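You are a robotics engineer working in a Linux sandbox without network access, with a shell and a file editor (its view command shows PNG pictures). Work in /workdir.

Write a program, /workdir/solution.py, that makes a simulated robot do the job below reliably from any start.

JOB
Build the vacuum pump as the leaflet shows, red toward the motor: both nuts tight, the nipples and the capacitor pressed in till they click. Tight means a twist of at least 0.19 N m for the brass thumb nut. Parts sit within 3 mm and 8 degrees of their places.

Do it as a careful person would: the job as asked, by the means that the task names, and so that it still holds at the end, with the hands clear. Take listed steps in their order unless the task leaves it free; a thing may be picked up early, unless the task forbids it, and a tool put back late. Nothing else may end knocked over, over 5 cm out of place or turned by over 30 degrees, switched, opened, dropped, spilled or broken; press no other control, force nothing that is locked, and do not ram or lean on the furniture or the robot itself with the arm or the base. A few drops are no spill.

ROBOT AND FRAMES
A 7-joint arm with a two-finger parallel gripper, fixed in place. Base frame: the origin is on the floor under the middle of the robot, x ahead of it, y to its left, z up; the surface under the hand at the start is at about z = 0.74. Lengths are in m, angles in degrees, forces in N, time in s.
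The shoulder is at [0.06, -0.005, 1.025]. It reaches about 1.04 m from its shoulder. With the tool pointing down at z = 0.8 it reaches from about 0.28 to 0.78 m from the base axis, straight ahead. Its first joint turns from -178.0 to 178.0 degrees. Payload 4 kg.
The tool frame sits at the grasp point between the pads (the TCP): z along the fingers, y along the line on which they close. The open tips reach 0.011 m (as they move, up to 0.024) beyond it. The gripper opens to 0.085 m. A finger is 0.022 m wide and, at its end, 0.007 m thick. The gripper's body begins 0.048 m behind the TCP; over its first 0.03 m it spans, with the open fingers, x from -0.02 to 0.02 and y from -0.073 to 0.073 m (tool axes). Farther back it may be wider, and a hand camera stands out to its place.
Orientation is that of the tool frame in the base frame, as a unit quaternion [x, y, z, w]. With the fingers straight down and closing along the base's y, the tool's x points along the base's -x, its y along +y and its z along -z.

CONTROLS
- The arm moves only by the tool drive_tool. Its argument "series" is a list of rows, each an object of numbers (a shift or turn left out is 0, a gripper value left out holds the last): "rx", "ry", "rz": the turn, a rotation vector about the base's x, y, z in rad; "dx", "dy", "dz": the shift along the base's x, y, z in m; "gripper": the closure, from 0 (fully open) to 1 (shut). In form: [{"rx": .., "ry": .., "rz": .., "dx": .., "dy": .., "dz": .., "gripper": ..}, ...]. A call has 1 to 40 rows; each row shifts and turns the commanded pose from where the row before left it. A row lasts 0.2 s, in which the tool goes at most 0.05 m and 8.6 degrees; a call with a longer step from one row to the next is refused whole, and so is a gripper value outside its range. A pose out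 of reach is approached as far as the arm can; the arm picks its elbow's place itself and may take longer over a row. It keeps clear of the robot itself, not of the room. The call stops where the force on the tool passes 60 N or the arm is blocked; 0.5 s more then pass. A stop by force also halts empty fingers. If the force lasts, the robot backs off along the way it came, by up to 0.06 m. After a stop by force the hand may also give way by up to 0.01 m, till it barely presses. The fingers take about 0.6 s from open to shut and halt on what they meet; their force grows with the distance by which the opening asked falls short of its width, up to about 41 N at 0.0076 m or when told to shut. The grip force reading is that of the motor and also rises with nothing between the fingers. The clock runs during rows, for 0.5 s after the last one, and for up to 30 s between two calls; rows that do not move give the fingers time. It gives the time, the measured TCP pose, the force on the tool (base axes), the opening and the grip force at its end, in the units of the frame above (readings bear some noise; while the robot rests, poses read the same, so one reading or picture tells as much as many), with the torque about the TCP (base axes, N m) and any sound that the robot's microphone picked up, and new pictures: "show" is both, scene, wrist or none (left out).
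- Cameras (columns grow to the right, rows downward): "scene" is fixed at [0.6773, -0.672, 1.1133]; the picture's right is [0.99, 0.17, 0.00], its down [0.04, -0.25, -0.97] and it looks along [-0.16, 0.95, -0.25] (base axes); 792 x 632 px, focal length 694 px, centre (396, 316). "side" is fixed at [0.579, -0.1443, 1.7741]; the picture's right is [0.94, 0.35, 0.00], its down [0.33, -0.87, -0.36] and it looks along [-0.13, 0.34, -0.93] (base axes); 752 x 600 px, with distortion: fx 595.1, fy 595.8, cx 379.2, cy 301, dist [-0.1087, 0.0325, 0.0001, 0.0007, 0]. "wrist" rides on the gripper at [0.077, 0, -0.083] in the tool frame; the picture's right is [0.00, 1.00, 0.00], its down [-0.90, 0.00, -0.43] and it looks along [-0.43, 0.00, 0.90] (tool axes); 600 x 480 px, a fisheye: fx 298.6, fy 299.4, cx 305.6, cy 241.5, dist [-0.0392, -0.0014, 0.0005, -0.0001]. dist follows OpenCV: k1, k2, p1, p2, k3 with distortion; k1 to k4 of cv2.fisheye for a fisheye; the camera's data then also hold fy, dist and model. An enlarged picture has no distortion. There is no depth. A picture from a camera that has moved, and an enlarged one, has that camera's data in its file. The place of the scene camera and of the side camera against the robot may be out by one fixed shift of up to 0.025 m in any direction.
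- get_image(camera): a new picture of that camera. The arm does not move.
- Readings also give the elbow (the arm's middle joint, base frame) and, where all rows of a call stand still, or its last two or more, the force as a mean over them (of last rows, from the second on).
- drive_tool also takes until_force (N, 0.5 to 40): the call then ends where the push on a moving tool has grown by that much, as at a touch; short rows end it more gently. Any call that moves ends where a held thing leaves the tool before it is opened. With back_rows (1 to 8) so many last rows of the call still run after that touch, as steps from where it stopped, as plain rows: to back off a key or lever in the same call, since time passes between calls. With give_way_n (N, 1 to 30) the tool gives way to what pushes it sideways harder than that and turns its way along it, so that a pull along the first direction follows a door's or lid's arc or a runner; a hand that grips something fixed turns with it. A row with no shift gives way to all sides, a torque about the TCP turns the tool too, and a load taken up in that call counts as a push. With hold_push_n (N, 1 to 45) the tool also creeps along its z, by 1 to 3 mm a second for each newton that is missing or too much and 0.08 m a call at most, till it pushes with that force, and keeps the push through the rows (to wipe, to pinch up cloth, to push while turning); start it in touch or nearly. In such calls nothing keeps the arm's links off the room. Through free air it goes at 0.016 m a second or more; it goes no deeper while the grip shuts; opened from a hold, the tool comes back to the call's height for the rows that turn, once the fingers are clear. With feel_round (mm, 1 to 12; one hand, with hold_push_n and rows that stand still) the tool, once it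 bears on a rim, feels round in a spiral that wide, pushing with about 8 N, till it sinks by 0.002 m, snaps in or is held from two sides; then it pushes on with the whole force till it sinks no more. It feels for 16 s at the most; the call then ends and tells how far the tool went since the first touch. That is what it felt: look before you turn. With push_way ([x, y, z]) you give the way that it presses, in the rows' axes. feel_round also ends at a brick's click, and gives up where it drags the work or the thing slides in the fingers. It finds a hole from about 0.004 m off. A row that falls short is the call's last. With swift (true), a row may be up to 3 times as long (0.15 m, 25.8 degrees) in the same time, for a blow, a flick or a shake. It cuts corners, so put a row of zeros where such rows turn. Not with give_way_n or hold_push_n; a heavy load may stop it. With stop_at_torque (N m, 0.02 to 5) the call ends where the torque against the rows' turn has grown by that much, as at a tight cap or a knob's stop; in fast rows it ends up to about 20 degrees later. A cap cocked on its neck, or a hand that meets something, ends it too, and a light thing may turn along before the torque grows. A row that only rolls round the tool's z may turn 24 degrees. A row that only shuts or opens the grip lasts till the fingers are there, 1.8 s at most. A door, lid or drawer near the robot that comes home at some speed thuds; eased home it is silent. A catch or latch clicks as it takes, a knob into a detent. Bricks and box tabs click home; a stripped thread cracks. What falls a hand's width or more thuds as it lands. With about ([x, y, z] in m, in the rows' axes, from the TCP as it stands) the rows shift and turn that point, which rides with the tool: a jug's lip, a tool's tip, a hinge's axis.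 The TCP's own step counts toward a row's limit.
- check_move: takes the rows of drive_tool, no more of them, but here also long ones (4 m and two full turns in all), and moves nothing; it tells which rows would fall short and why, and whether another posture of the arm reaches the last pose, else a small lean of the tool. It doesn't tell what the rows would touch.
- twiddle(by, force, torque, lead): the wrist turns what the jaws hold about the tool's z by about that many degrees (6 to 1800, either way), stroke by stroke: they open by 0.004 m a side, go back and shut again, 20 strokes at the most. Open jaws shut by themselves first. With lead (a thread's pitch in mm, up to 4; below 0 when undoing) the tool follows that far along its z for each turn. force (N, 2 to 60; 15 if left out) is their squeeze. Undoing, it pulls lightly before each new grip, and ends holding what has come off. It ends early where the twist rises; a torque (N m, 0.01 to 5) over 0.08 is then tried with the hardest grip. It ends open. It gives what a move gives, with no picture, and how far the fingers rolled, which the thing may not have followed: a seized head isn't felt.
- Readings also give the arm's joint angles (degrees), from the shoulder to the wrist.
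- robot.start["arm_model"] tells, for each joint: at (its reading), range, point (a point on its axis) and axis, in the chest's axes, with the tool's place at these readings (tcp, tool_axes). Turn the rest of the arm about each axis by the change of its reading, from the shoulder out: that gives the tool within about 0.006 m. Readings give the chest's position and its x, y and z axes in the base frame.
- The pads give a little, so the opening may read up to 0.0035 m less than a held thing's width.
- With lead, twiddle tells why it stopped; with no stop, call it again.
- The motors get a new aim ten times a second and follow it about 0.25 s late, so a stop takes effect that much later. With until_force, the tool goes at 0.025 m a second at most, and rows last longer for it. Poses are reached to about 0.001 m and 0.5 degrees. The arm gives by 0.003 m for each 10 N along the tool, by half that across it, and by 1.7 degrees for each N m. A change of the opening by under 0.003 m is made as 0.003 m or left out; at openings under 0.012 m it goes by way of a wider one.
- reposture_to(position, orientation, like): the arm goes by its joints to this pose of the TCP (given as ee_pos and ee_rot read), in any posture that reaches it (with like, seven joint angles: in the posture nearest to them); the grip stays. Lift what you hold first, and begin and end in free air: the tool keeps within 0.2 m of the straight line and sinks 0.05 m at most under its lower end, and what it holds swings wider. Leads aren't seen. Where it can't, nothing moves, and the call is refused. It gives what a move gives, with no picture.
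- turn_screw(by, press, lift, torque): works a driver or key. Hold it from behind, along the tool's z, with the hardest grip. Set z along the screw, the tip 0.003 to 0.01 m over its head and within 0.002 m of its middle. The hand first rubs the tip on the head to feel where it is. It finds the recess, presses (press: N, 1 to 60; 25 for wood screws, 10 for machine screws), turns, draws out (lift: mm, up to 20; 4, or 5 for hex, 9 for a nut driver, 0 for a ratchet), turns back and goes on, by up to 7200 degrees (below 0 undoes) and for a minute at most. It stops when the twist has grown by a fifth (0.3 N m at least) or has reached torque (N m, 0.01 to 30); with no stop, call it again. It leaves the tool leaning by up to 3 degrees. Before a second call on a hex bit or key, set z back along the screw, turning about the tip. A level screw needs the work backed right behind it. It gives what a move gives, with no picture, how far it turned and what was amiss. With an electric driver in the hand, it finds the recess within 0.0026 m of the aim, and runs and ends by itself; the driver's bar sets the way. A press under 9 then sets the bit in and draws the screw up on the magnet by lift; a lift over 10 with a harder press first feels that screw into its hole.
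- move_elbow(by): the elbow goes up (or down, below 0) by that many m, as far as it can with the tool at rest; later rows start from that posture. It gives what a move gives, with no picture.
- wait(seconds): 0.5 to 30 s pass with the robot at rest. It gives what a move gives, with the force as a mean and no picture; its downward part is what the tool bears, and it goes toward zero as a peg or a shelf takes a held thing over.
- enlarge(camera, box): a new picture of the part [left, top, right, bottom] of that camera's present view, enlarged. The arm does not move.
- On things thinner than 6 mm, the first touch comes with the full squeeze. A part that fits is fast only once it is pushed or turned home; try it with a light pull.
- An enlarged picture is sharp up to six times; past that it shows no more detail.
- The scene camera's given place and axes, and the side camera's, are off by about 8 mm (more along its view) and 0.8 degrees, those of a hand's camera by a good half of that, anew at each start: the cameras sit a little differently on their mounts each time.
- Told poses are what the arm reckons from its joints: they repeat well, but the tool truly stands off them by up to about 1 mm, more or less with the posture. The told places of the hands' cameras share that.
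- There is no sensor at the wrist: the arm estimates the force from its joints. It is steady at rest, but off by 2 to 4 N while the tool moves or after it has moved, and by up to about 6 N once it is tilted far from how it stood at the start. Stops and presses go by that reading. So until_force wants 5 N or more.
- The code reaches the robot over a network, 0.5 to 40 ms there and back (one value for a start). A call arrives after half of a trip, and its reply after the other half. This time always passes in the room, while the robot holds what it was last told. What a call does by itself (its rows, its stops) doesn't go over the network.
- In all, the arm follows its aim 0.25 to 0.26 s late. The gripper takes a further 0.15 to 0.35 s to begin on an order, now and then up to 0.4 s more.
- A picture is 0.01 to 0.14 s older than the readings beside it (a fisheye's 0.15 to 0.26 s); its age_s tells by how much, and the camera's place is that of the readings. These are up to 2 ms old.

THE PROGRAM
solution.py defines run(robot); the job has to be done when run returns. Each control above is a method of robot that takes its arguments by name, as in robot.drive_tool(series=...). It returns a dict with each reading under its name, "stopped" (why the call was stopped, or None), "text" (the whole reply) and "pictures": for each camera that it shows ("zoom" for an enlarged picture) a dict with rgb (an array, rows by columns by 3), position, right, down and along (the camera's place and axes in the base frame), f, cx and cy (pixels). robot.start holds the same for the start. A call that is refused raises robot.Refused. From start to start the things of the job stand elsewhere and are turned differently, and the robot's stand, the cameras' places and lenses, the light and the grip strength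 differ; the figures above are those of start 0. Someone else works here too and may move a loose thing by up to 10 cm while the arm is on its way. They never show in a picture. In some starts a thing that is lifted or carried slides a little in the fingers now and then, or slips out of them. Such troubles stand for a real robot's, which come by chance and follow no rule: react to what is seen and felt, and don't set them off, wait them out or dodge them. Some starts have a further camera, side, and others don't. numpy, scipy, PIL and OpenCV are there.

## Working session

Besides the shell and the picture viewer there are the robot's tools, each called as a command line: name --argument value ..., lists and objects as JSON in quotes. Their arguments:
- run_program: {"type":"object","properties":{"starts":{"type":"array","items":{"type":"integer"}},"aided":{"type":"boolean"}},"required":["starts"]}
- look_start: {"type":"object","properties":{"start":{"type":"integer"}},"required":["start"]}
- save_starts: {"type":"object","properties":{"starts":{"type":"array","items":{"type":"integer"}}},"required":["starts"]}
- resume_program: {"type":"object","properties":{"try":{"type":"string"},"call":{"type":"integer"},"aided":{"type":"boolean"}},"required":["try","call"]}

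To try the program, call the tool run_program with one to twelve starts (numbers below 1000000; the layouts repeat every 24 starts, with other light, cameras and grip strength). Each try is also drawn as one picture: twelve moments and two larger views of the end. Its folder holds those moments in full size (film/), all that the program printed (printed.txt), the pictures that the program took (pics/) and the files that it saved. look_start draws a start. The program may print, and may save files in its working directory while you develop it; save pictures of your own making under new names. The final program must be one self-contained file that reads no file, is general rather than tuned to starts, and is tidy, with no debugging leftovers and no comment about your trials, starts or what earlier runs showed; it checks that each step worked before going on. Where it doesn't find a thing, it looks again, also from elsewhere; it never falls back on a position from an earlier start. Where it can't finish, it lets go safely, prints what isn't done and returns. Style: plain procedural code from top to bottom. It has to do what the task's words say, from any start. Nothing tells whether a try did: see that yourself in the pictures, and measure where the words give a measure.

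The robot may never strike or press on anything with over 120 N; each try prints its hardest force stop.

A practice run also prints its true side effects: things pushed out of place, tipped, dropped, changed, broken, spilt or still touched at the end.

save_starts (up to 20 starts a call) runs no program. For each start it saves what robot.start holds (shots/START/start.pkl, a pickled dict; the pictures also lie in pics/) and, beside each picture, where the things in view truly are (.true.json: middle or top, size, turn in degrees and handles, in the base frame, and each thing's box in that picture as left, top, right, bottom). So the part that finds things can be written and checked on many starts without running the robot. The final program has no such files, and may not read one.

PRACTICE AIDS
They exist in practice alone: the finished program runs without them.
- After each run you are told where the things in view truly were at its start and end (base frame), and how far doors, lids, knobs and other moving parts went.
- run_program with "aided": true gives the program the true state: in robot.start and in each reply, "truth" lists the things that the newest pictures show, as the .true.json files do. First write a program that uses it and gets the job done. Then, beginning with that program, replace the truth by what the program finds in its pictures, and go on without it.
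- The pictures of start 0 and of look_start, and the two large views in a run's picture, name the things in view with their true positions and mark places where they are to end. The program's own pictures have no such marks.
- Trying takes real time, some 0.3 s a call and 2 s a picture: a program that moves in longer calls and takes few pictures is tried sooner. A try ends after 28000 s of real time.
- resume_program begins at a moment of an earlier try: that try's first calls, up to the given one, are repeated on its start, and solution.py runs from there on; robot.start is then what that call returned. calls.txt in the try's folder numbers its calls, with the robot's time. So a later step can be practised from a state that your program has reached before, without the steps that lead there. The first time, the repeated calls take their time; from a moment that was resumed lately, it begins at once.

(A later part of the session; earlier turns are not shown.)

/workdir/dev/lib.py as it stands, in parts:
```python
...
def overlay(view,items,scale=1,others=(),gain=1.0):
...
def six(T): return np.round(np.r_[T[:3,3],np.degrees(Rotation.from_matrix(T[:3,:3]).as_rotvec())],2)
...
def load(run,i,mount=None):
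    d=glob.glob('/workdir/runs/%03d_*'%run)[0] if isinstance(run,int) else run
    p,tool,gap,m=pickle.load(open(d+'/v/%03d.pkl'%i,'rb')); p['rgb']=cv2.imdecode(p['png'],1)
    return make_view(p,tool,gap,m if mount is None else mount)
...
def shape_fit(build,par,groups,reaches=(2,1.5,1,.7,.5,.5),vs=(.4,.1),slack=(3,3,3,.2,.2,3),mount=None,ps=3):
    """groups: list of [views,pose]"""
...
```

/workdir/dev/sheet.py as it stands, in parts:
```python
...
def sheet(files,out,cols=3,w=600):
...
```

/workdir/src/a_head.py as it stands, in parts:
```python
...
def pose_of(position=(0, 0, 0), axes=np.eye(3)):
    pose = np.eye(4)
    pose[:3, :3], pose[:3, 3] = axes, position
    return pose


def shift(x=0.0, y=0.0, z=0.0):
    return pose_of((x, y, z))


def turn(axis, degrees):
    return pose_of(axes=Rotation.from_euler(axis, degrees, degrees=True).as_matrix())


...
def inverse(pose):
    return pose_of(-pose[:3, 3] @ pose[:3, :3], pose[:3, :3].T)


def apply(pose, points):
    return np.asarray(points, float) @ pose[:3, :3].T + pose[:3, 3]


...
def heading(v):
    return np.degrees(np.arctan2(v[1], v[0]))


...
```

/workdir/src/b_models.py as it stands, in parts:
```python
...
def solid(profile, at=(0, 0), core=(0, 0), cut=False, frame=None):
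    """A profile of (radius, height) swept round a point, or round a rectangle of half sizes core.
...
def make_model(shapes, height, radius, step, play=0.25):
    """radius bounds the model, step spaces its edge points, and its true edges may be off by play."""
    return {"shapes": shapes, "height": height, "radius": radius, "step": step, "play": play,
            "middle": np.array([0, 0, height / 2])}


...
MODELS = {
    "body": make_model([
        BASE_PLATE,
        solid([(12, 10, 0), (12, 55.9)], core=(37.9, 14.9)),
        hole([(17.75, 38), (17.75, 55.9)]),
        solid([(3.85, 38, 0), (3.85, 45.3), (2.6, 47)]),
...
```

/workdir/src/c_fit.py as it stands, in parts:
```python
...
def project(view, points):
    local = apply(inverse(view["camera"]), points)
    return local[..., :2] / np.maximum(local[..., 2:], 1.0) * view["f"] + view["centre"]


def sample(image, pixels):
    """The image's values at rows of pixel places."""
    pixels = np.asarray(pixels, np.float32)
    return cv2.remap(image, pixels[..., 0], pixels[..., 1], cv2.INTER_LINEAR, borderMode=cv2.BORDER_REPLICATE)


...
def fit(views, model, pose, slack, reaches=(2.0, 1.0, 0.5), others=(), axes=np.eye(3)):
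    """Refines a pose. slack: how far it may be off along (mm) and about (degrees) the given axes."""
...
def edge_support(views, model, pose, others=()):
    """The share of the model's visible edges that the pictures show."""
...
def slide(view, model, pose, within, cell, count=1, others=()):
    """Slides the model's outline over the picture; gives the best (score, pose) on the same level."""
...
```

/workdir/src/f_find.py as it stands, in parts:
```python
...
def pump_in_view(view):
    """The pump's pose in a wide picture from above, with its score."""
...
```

```bash
cd /workdir && mkdir -p /tmp/w && cat dev/sheet.py && cat > /tmp/w/a.py <<'E'
exec(open('/workdir/dev/lib.py').read())
ims=[]
for s in (0,1,2,3,5,8):
    d='/workdir/runs/008_start%d'%s
    P,m,n=pickle.load(open(d+'/cal.pkl','rb'))
    v=load(d,2,m); ims.append(v['rgb'].astype(np.uint8))
sheet(ims,'/tmp/w/a.png',3,600)
E
python3 /tmp/w/a.py; cat shots/0/pics/000_scene.true.json | head -60
```

```text
import sys
from PIL import Image, ImageDraw
import os
def sheet(files,out,cols=3,w=600):
    ims=[Image.open(f).convert('RGB') if isinstance(f,str) else Image.fromarray(f) for f in files]
    h=max(int(w*i.size[1]/i.size[0]) for i in ims); h=min(h,w)
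    rows=(len(ims)+cols-1)//cols
    W=Image.new('RGB',(cols*w,rows*h))
    for i,(im,f) in enumerate(zip(ims,files)):
        s=min(w/im.size[0],h/im.size[1])
        im=im.resize((int(im.size[0]*s),int(im.size[1]*s)),Image.LANCZOS)
        if isinstance(f,str): ImageDraw.Draw(im).text((2,2),'/'.join(f.split('/')[-3:]).replace('runs/','')[:-4],fill=(255,255,0),stroke_width=1,stroke_fill=(0,0,0))
        W.paste(im,(i%cols*w,i//cols*h))
    W.save(out)
if __name__=='__main__':
    sheet(sys.argv[4:],sys.argv[1],int(sys.argv[2]),int(sys.argv[3]))
{"time_s": 0.0, "things": [{"name": "piston", "centre": [0.405, 0.227, 0.759], "size": [0.034, 0.034, 0.018], "yaw": -62.0, "tilt": 0, "foot_top_z": [0.75, 0.768], "box": [303, 401, 327, 418]}, {"name": "diaphragm", "centre": [0.409, 0.583, 0.759], "size": [0.1, 0.054, 0.014], "yaw": -138.0, "tilt": 8, "foot_top_z": [0.745, 0.773], "box": [342, 337, 396, 348]}, {"name": "chamber plate", "centre": [0.289, 0.462, 0.756], "size": [0.1, 0.054, 0.012], "yaw": -45.0, "tilt": 0, "foot_top_z": [0.75, 0.762], "box": [266, 346, 314, 369]}, {"name": "valve plate", "centre": [0.216, 0.416, 0.755], "size": [0.1, 0.054, 0.01], "yaw": 116.0, "tilt": 0, "foot_top_z": [0.75, 0.76], "box": [224, 351, 260, 375]}, {"name": "red valve", "centre": [0.432, 0.192, 0.757], "size": [0.015, 0.015, 0.015], "yaw": 124.0, "tilt": 0, "foot_top_z": [0.75, 0.765], "box": [321, 414, 332, 427]}, {"name": "blue valve", "centre": [0.479, 0.215, 0.757], "size": [0.015, 0.015, 0.015], "yaw": 78.0, "tilt": 0, "foot_top_z": [0.75, 0.765], "box": [358, 410, 369, 423]}, {"name": "pump gasket", "centre": [0.455, 0.444, 0.759], "size": [0.1, 0.054, 0.002], "yaw": -45.0, "tilt": 0, "foot_top_z": [0.758, 0.76], "box": [353, 355, 406, 371]}, {"name": "pump head", "centre": [0.692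, 0.111, 0.76], "size": [0.1, 0.054, 0.021], "yaw": 9.0, "tilt": 0, "foot_top_z": [0.75, 0.771], "box": [474, 449, 561, 480]}, {"name": "steel collar", "centre": [0.898, 0.065, 0.754], "size": [0.017, 0.017, 0.009], "yaw": -12.0, "tilt": 0, "foot_top_z": [0.75, 0.759], "box": [696, 493, 713, 508]}, {"name": "steel collar", "centre": [0.641, -0.004, 0.754], "size": [0.017, 0.017, 0.009], "yaw": -72.0, "tilt": 0, "foot_top_z": [0.75, 0.759], "box": [459, 501, 475, 516]}, {"name": "brass thumb nut", "centre": [0.719, 0.285, 0.757], "size": [0.025, 0.024, 0.014], "yaw": -157.0, "tilt": 0, "foot_top_z": [0.75, 0.764], "box": [527, 404, 545, 418]}, {"name": "brass thumb nut", "centre": [0.791, 0.015, 0.757], "size": [0.025, 0.024, 0.014], "yaw": 111.0, "tilt": 0, "foot_top_z": [0.75, 0.764], "box": [598, 500, 623, 521]}, {"name": "red hose nipple", "centre": [0.581, -0.003, 0.758], "size": [0.016, 0.016, 0.033], "yaw": 46.0, "tilt": 90, "foot_top_z": [0.75, 0.766], "box": [398, 490, 427, 508]}, {"name": "blue hose nipple", "centre": [0.706, 0.013, 0.758], "size": [0.016, 0.016, 0.033], "yaw": -42.0, "tilt": 90, "foot_top_z": [0.75, 0.766], "box": [516, 495, 544, 515]}, {"name": "motor capacitor", "centre": [0.743, -0.039, 0.762], "size": [0.025, 0.025, 0.045], "yaw": 70.0, "tilt": 90, "foot_top_z": [0.75, 0.775], "box": [549, 508, 585, 552]}, {"name": "pump body", "centre": [0.551, 0.278, 0.809], "size": [0.178, 0.118, 0.118], "yaw": -45.0, "tilt": 0, "foot_top_z": [0.75, 0.868], "box": [355, 333, 490, 436]}]}
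```

View /tmp/w/a.png

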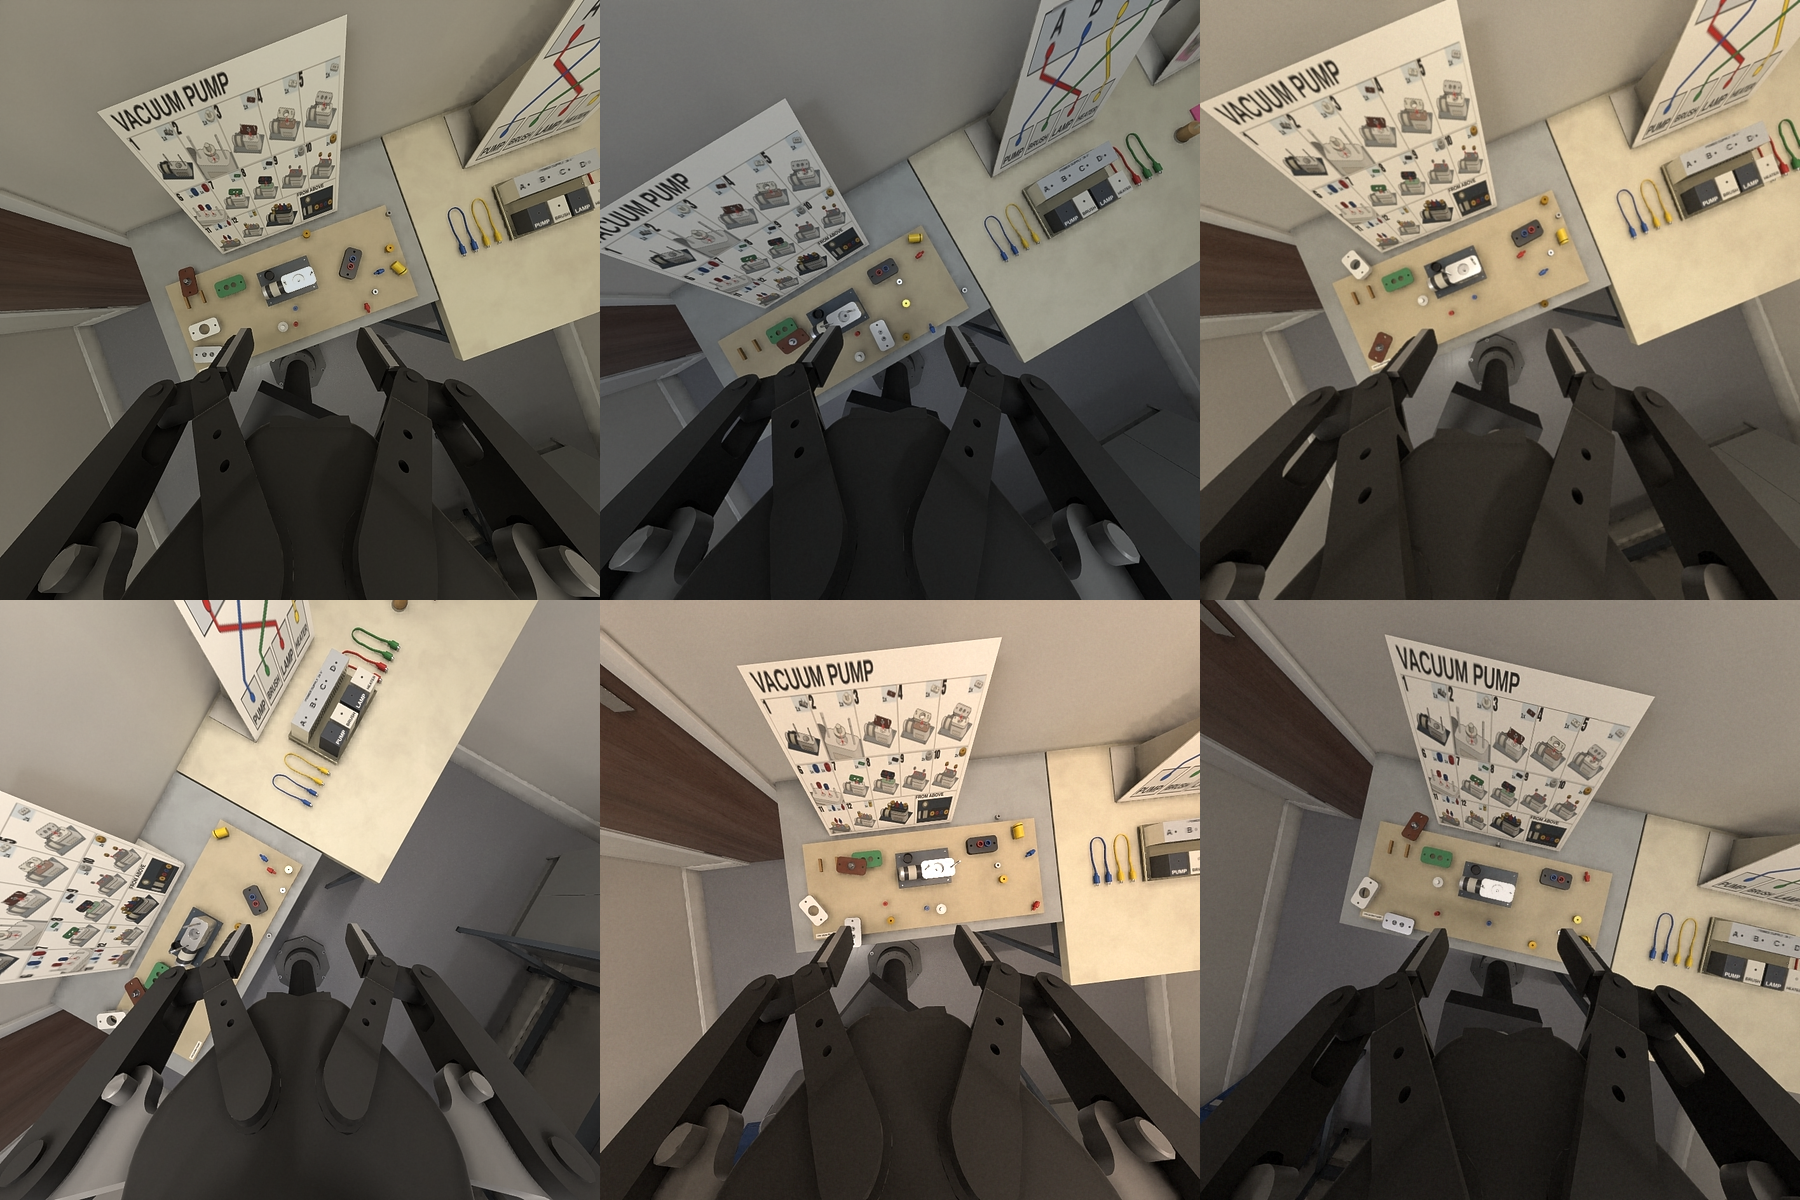

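View /workdir/start0/pics/000_scene.png

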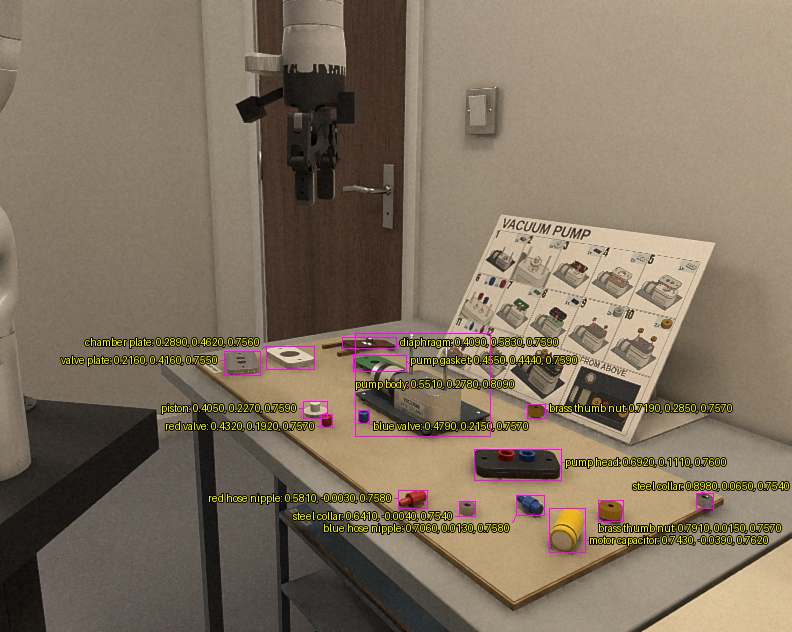

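```bash
cd /workdir && cat > /tmp/w/a.py <<'E'
exec(open('/workdir/dev/lib.py').read())
def mosaic(s,res=0.6):
    d='/workdir/runs/008_start%d'%s
    P,m,n=pickle.load(open(d+'/cal.pkl','rb'))
    xs=np.arange(-560,490,res); ys=np.arange(230,-270,-res)
    G=np.dstack(list(np.meshgrid(xs,ys))+[np.zeros((len(ys),len(xs)))])
    W=apply(P,G); out=np.zeros(G.shape); best=np.full(G.shape[:2],-1.)
    for i in range(n+1,n+13):
        v=load(d,i,m); px=project(v,W)
        w=np.minimum(px,599-px).min(2)
        im=sample(v['rgb'],px); k=(w>best)&(w>0); out[k]=im[k]; best[k]=w[k]
    out=np.ascontiguousarray(out.astype(np.uint8))
    for x in range(-500,500,100): cv2.putText(out,str(x),(int((x+560)/res),12),0,.45,(0,255,255)); cv2.line(out,(int((x+560)/res),0),(int((x+560)/res),25),(0,255,255))
    for y in range(-200,300,100): cv2.putText(out,str(y),(0,int((230-y)/res)),0,.45,(0,255,255)); cv2.line(out,(0,int((230-y)/res)),(25,int((230-y)/res)),(0,255,255))
    return out
import sys
for s in range(12):
    Image.fromarray(mosaic(s)).save('/tmp/w/mos%d.png'%s)
Image.fromarray(np.vstack([np.array(Image.open('/tmp/w/mos%d.png'%s)) for s in (0,8)])).save('/tmp/w/a.png')
E
python3 /tmp/w/a.py
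```

```text
(no output)
```

View /tmp/w/a.png

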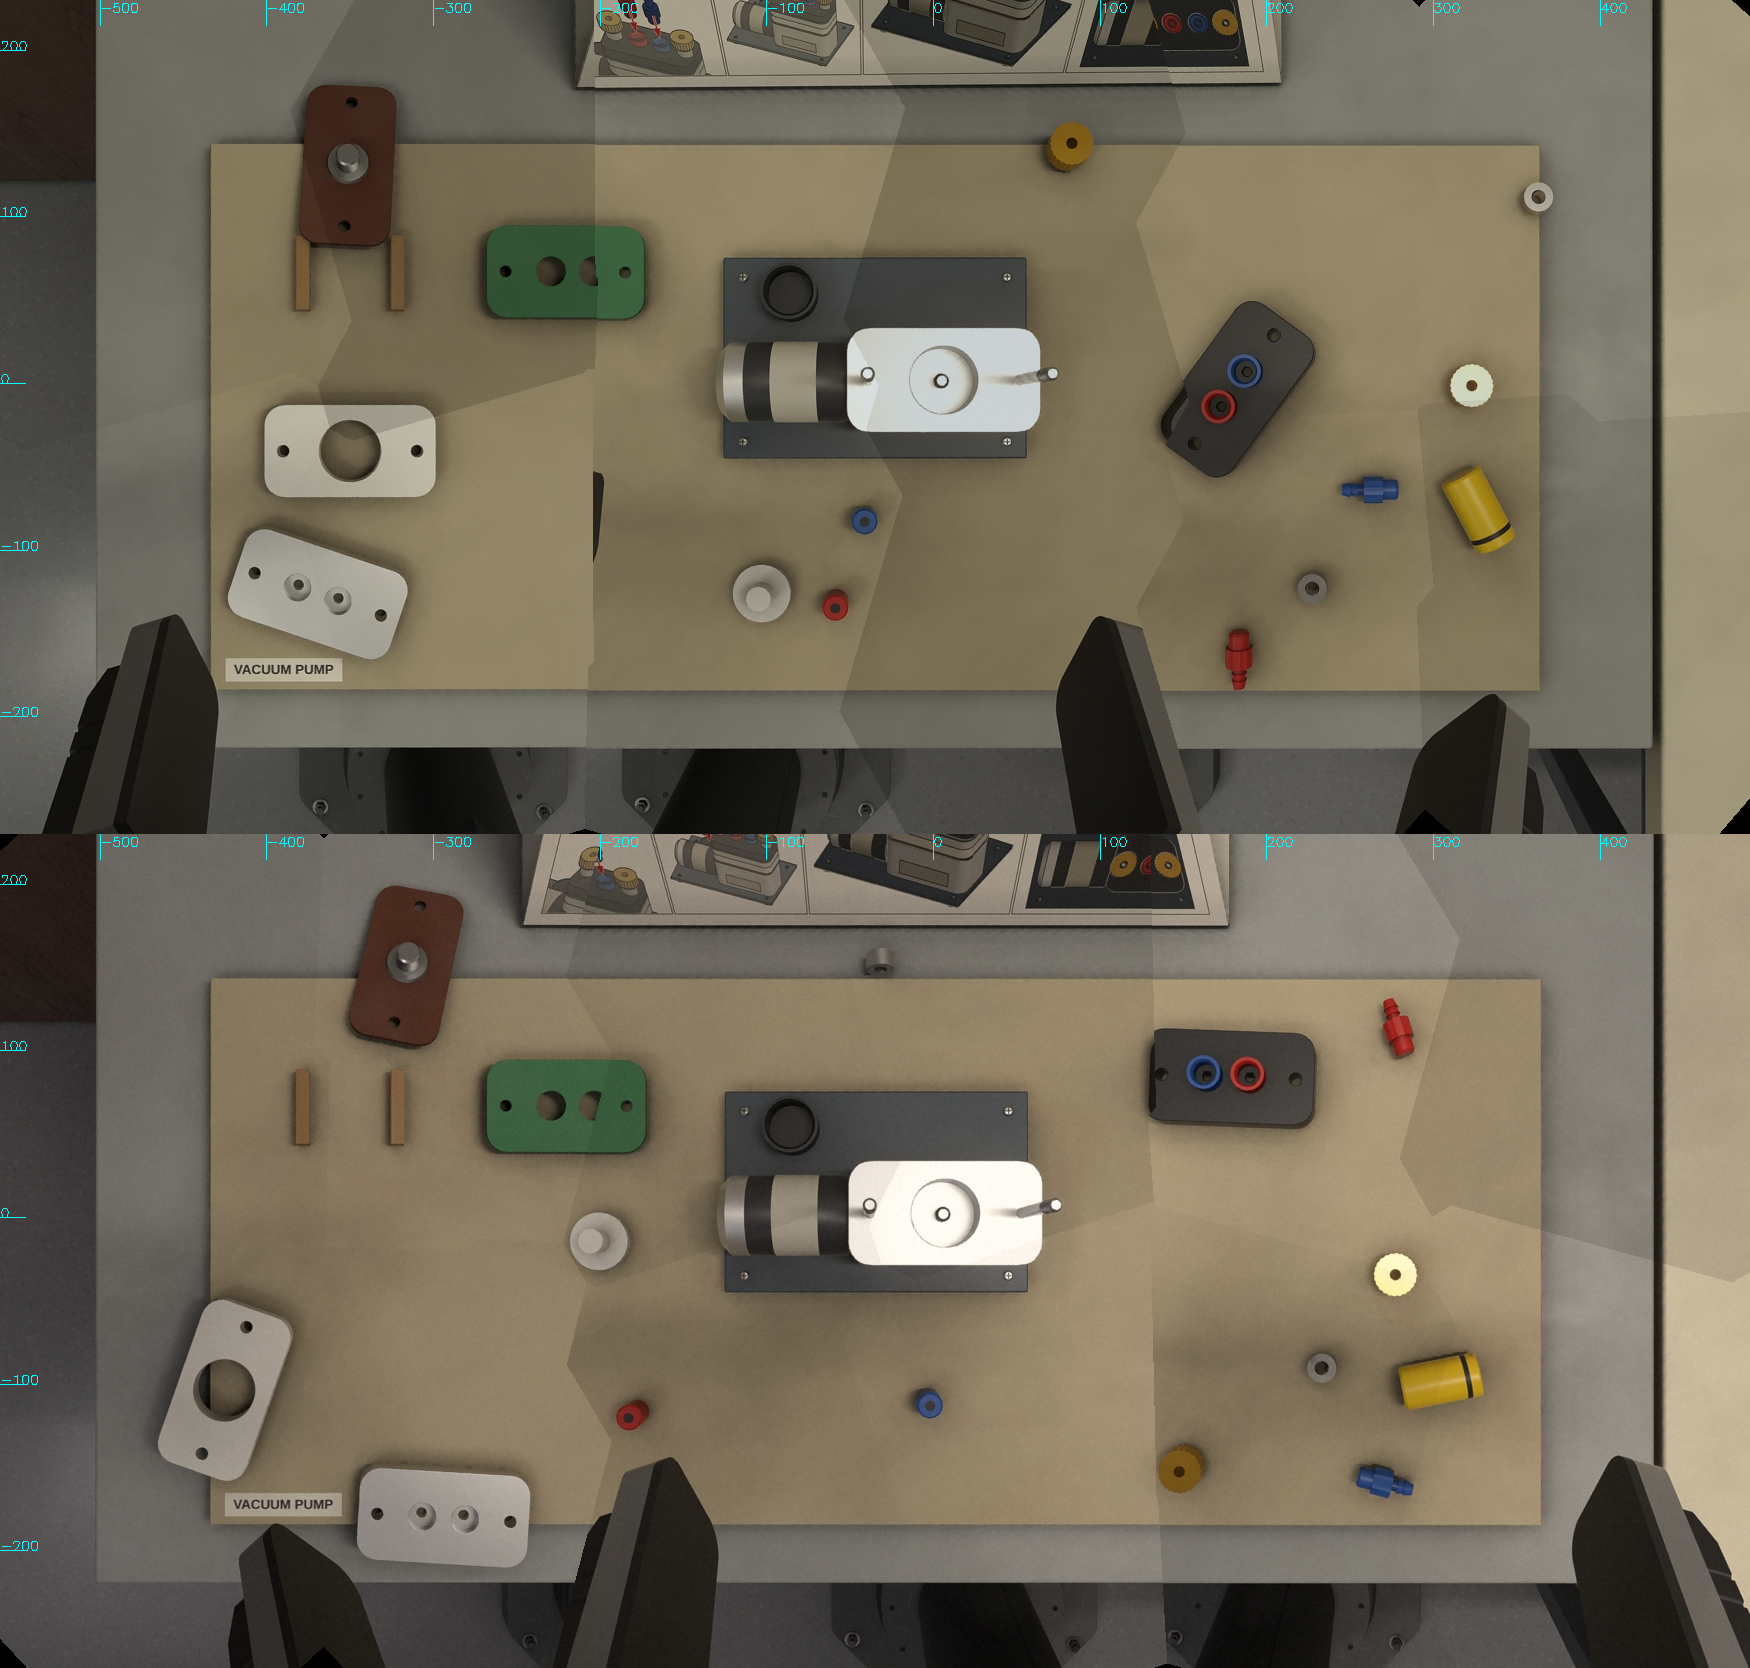

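```bash
cd /workdir && python3 dev/sheet.py /tmp/w/a.png 2 950 /tmp/w/mos{1,2,3,4,5,6,7,9,10,11}.png
```

```text
(no output)
```

View /tmp/w/a.png

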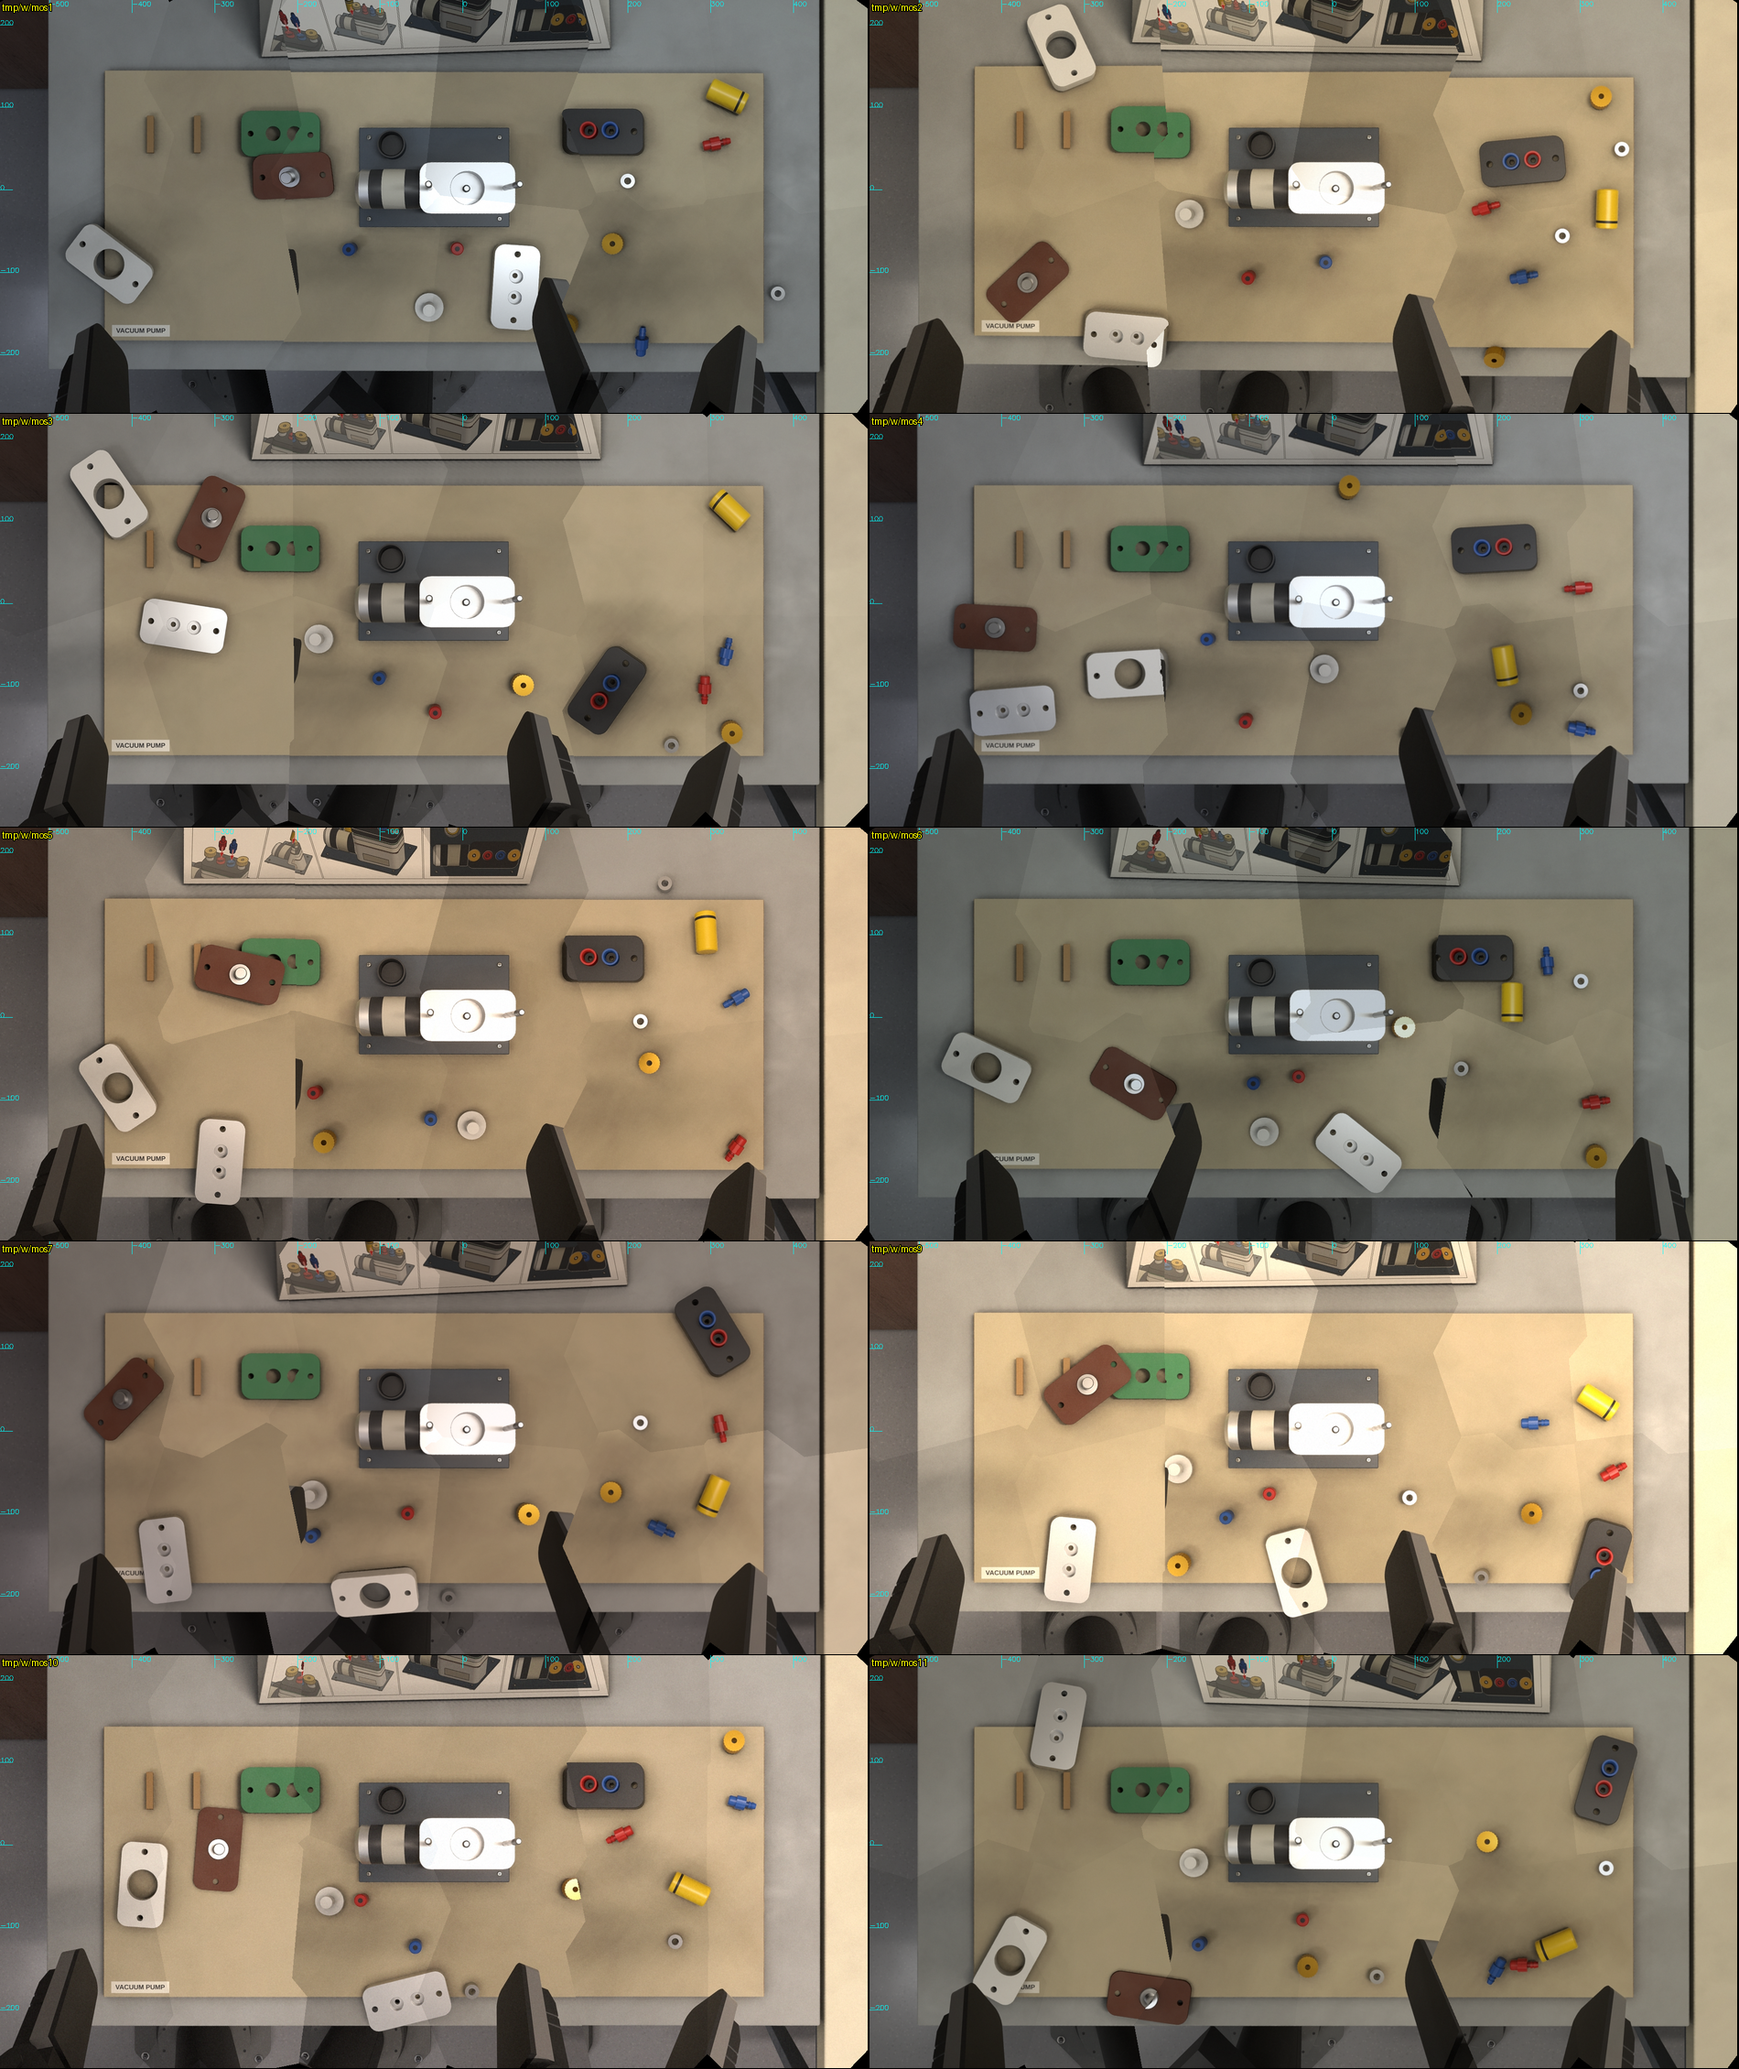

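```bash
cd /workdir && cat > /tmp/w/a.py <<'E'
exec(open('/workdir/dev/lib.py').read())
body=MODELS['body']
for s in (1,2,10,4):
    d='/workdir/runs/008_start%d'%s
    P,m,n=pickle.load(open(d+'/cal.pkl','rb'))
    sc,P0=pump_in_view(load(d,2)); P0=pose_of(P0[:3,3])@turn('z',heading(P0[:3,0]))
    print(s,six(P0),six(P),six(m))
    for i in range(3,n+1):
        v=load(d,i); a=slide(v,body,P0,25,1.2)[0]; p=fit([v],body,a[1],(10,10,10,.5,.5,3),(4,3,2,1))
        print('  ',i,round(a[0],2),six(a[1]),six(p),round(edge_support([v],body,p),2))
for s in range(12):
    d='/workdir/runs/008_start%d'%s
    P,m,n=pickle.load(open(d+'/cal.pkl','rb')); print(s,n,np.round(apply(inverse(P),(60,-5,1025))))
E
python3 /tmp/w/a.py
```

```text
1 [455.73 282.14 755.92   0.     0.   -45.03] [458.53 278.61 749.49  -0.    -0.   -44.65] [-0.58  4.01  2.21 -0.35  0.3  -0.66]
   3 0.7 [457.1  272.68 755.92   0.     0.   -45.03] [459.4  272.63 752.22  -0.08  -0.39 -45.26] 0.87
   4 0.77 [455.67 273.74 755.92   0.     0.   -45.03] [454.44 273.04 751.92  -0.72  -0.11 -45.1 ] 0.85
   5 0.7 [451.55 278.79 755.92   0.     0.   -45.03] [453.6  275.15 752.45  -0.42  -0.19 -45.38] 0.82
   6 0.75 [453.86 282.32 755.92   0.     0.   -45.03] [453.06 282.23 751.44  -0.11   0.63 -45.08] 0.88
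   7 0.76 [461.61 283.34 755.92   0.     0.   -45.03] [462.38 283.94 751.07   0.66   0.08 -45.04] 0.89
   8 0.69 [462.67 279.52 755.92   0.     0.   -45.03] [462.43 281.4  751.86   0.24   0.17 -45.4 ] 0.82
   9 0.75 [463.22 276.32 755.92   0.     0.   -45.03] [464.43 277.36 751.79   0.39  -0.47 -45.21] 0.86
2 [563.41 315.96 757.51   0.     0.   -44.99] [566.25 312.51 749.52  -0.    -0.   -43.87] [-3.61  4.47 10.34  0.04 -0.22 -0.99]
   3 0.71 [560.84 307.73 757.51   0.     0.   -44.99] [561.02 306.99 759.35  -0.02   0.09 -44.73] 0.86
   4 0.73 [562.13 308.63 757.51   0.     0.   -44.99] [562.14 308.02 760.22   0.01  -0.25 -44.95] 0.86
   5 0.69 [558.13 314.19 757.51   0.     0.   -44.99] [557.64 315.44 758.91   0.16  -0.09 -44.78] 0.8
   6 0.77 [561.57 316.31 757.51   0.     0.   -44.99] [562.41 316.57 760.52  -0.06  -0.35 -44.85] 0.87
   7 0.73 [569.3  316.84 757.51   0.     0.   -44.99] [569.89 316.46 760.8   -0.24  -0.2  -44.85] 0.89
   8 0.61 [571.02 311.64 757.51   0.     0.   -44.99] [573.67 309.38 757.7   -0.36  -0.32 -44.81] 0.81
   9 0.72 [568.73 309.02 757.51   0.     0.   -44.99] [569.48 307.48 760.15  -0.22  -0.09 -44.84] 0.84
10 [596.9  207.44 748.81   0.     0.   -44.43] [601.04 207.72 749.03  -0.    -0.01 -44.95] [ 7.59 -0.51 -6.27  0.03 -0.2   0.41]
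   3 0.52 [607.31 208.1  748.81   0.     0.   -44.43] [608.53 208.47 743.4   -0.06   0.17 -44.53] 0.85
   4 0.74 [603.89 204.84 748.81   0.     0.   -44.43] [603.4  205.83 740.14   0.23  -0.16 -44.68] 0.88
   5 0.55 [602.81 204.98 748.81   0.     0.   -44.43] [604.69 201.65 745.26   0.24   0.24 -44.64] 0.76
   6 0.72 [599.78 204.33 748.81   0.     0.   -44.43] [598.77 205.25 740.66   0.02  -0.33 -44.62] 0.86
   7 0.71 [598.8  209.76 748.81   0.     0.   -44.43] [598.87 209.55 739.5   -0.24  -0.03 -44.59] 0.87
   8 0.67 [599.74 210.49 748.81   0.     0.   -44.43] [597.25 214.92 744.86  -0.18  -0.38 -44.61] 0.79
   9 0.58 [602.35 210.3  748.81   0.     0.   -44.43] [603.78 212.99 741.28  -0.11  -0.01 -44.57] 0.84
4 [526.69 276.31 757.36   0.     0.   -44.63] [529.52 278.14 750.08   0.01   0.   -45.08] [ 0.05 -0.36  4.22 -0.03  0.1   0.18]
   3 0.73 [528.14 279.09 757.36   0.     0.   -44.63] [529.71 278.65 754.25   0.09  -0.02 -44.86] 0.85
   4 0.79 [531.45 276.36 757.36   0.     0.   -44.63] [531.58 276.56 753.69   0.02  -0.19 -44.88] 0.88
   5 0.69 [527.7  282.49 757.36   0.     0.   -44.63] [529.3  279.05 754.27  -0.05   0.04 -44.95] 0.81
   6 0.76 [528.56 275.94 757.36   0.     0.   -44.63] [527.95 276.55 753.69  -0.06   0.11 -44.88] 0.88
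   7 0.8 [527.42 280.05 757.36   0.     0.   -44.63] [527.56 280.29 753.62   0.13   0.21 -44.89] 0.88
   8 0.73 [530.58 275.06 757.36   0.     0.   -44.63] [529.72 277.34 754.54   0.13   0.03 -44.93] 0.81
   9 0.74 [529.12 278.14 757.36   0.     0.   -44.63] [529.95 279.46 753.84   0.21  -0.02 -44.85] 0.84
0 9 [-183. -532.  275.]
1 9 [ -84. -482.  276.]
2 9 [-145. -580.  275.]
3 9 [-182. -482.  275.]
4 9 [-131. -532.  275.]
5 9 [-183. -582.  275.]
6 9 [  17. -582.  276.]
7 9 [ -82. -482.  275.]
8 9 [ 127. -511.  275.]
9 9 [-183. -582.  275.]
10 9 [-233. -533.  276.]
11 9 [ -83. -482.  275.]
```

```bash
cd /workdir && cat > /tmp/w/a.py <<'E'
exec(open('/workdir/dev/lib.py').read())
def build(w,h,t):
    return make_model([solid([(0.5,-3,0),(0.5,0)],(0,h),(w,h),frame=turn('x',t))],300,400,6)
groups=[];ims=[]
for s,x,y in ((0,-3,177),(5,-131,162),(8,-33,176),(9,-40,175)):
    d='/workdir/runs/008_start%d'%s
    P,m,n=pickle.load(open(d+'/cal.pkl','rb'))
    V=[load(d,2,m)]+[load(d,n+k,m) for k in (4,6,8,10)]
    best=max(((edge_support(V[:1],{**build(211,h,t),'play':4},P@shift(x,y,-8)),h,t) for h in range(140,185,3) for t in range(55,80,2))) if s in (0,5) else None
    print(best)
    groups.append([V,P@shift(x,y,-8),P])
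    if best: H,T=best[1:]
par=dict(w=211,h=H,t=T)
M,_,D=shape_fit(build,par,[g for g in [[g[0],g[1]] for g in groups]],reaches=(8,6,4,3,2,2),slack=(5,5,2,.1,.1,1))
for g in groups: ims.append(overlay(g[0][0],[(M,fit(g[0],M,g[1],(5,5,2,.1,.1,1),(6,4,2)))])); print(six(inverse(g[2])@fit(g[0],M,g[1],(5,5,2,.1,.1,1),(6,4,2))))
sheet(ims,'/tmp/w/a.png',2,600)
# board and sticks
def build(x,y,a,b,sx,sy,sd,sa,sb,sh):
    return make_model([solid([(0.5,-10,0),(0.5,0)],(x,y),(a,b))]+[solid([(0.5,0,0),(0.5,sh)],(sx+k*sd,sy),(sa,sb)) for k in (-1,1)],10,450,3)
groups=[]
for s in (4,6,8,11):
    d='/workdir/runs/008_start%d'%s
    P,m,n=pickle.load(open(d+'/cal.pkl','rb'))
    groups.append([[load(d,n+k,m) for k in range(1,13)],P])
shape_fit(build,dict(x=-35.5,y=-20.5,a=398,b=163,sx=-349.5,sy=66,sd=28.5,sa=3.5,sb=21.5,sh=8),groups,reaches=(3,2,1.5,1),slack=(.01,.01,.01,.001,.001,.05),vs=(.3,.1))
E
python3 /tmp/w/a.py
```

```text
(np.float64(0.7473691509391547), 152, 59)
(np.float64(0.8075443967770973), 152, 59)
None
None
{'w': 209.62, 'h': 149.64, 't': 60.23} [array([691.65, 373.5 , 744.99,   0.03,   0.06, -44.45]), array([625.93, 484.89, 744.93,  -0.06,  -0.04, -44.96]), array([749.19, 157.38, 744.88,  -0.1 ,   0.01, -90.  ]), array([701.16, 431.45, 744.77,   0.1 ,  -0.09, -44.14])] viewdev [0.02 0.02 0.01]
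[ -2.41 182.08  -4.95   0.01   0.05   0.45]
[-128.16  164.6    -4.81   -0.01   -0.04   -0.08]
[-34.73 178.46  -5.07  -0.02  -0.04  -0.06]
[-37.14 179.71  -4.95   0.03  -0.02   0.78]
{'x': -35.03, 'y': -20.15, 'a': 398.14, 'b': 163.07, 'sx': -350.04, 'sy': 65.88, 'sd': 28.25, 'sa': 3.37, 'sb': 21.47, 'sh': 3.46} [array([529.55, 278.21, 750.06,   0.01,   0.  , -45.06]), array([459.57, 419.2 , 749.45,   0.  ,  -0.  , -45.01]), array([570.75, 122.42, 749.94,  -0.  ,  -0.  , -89.97]), array([458.92, 277.2 , 749.89,  -0.01,  -0.  , -45.03])] viewdev [0.04 0.05 0.03]
```

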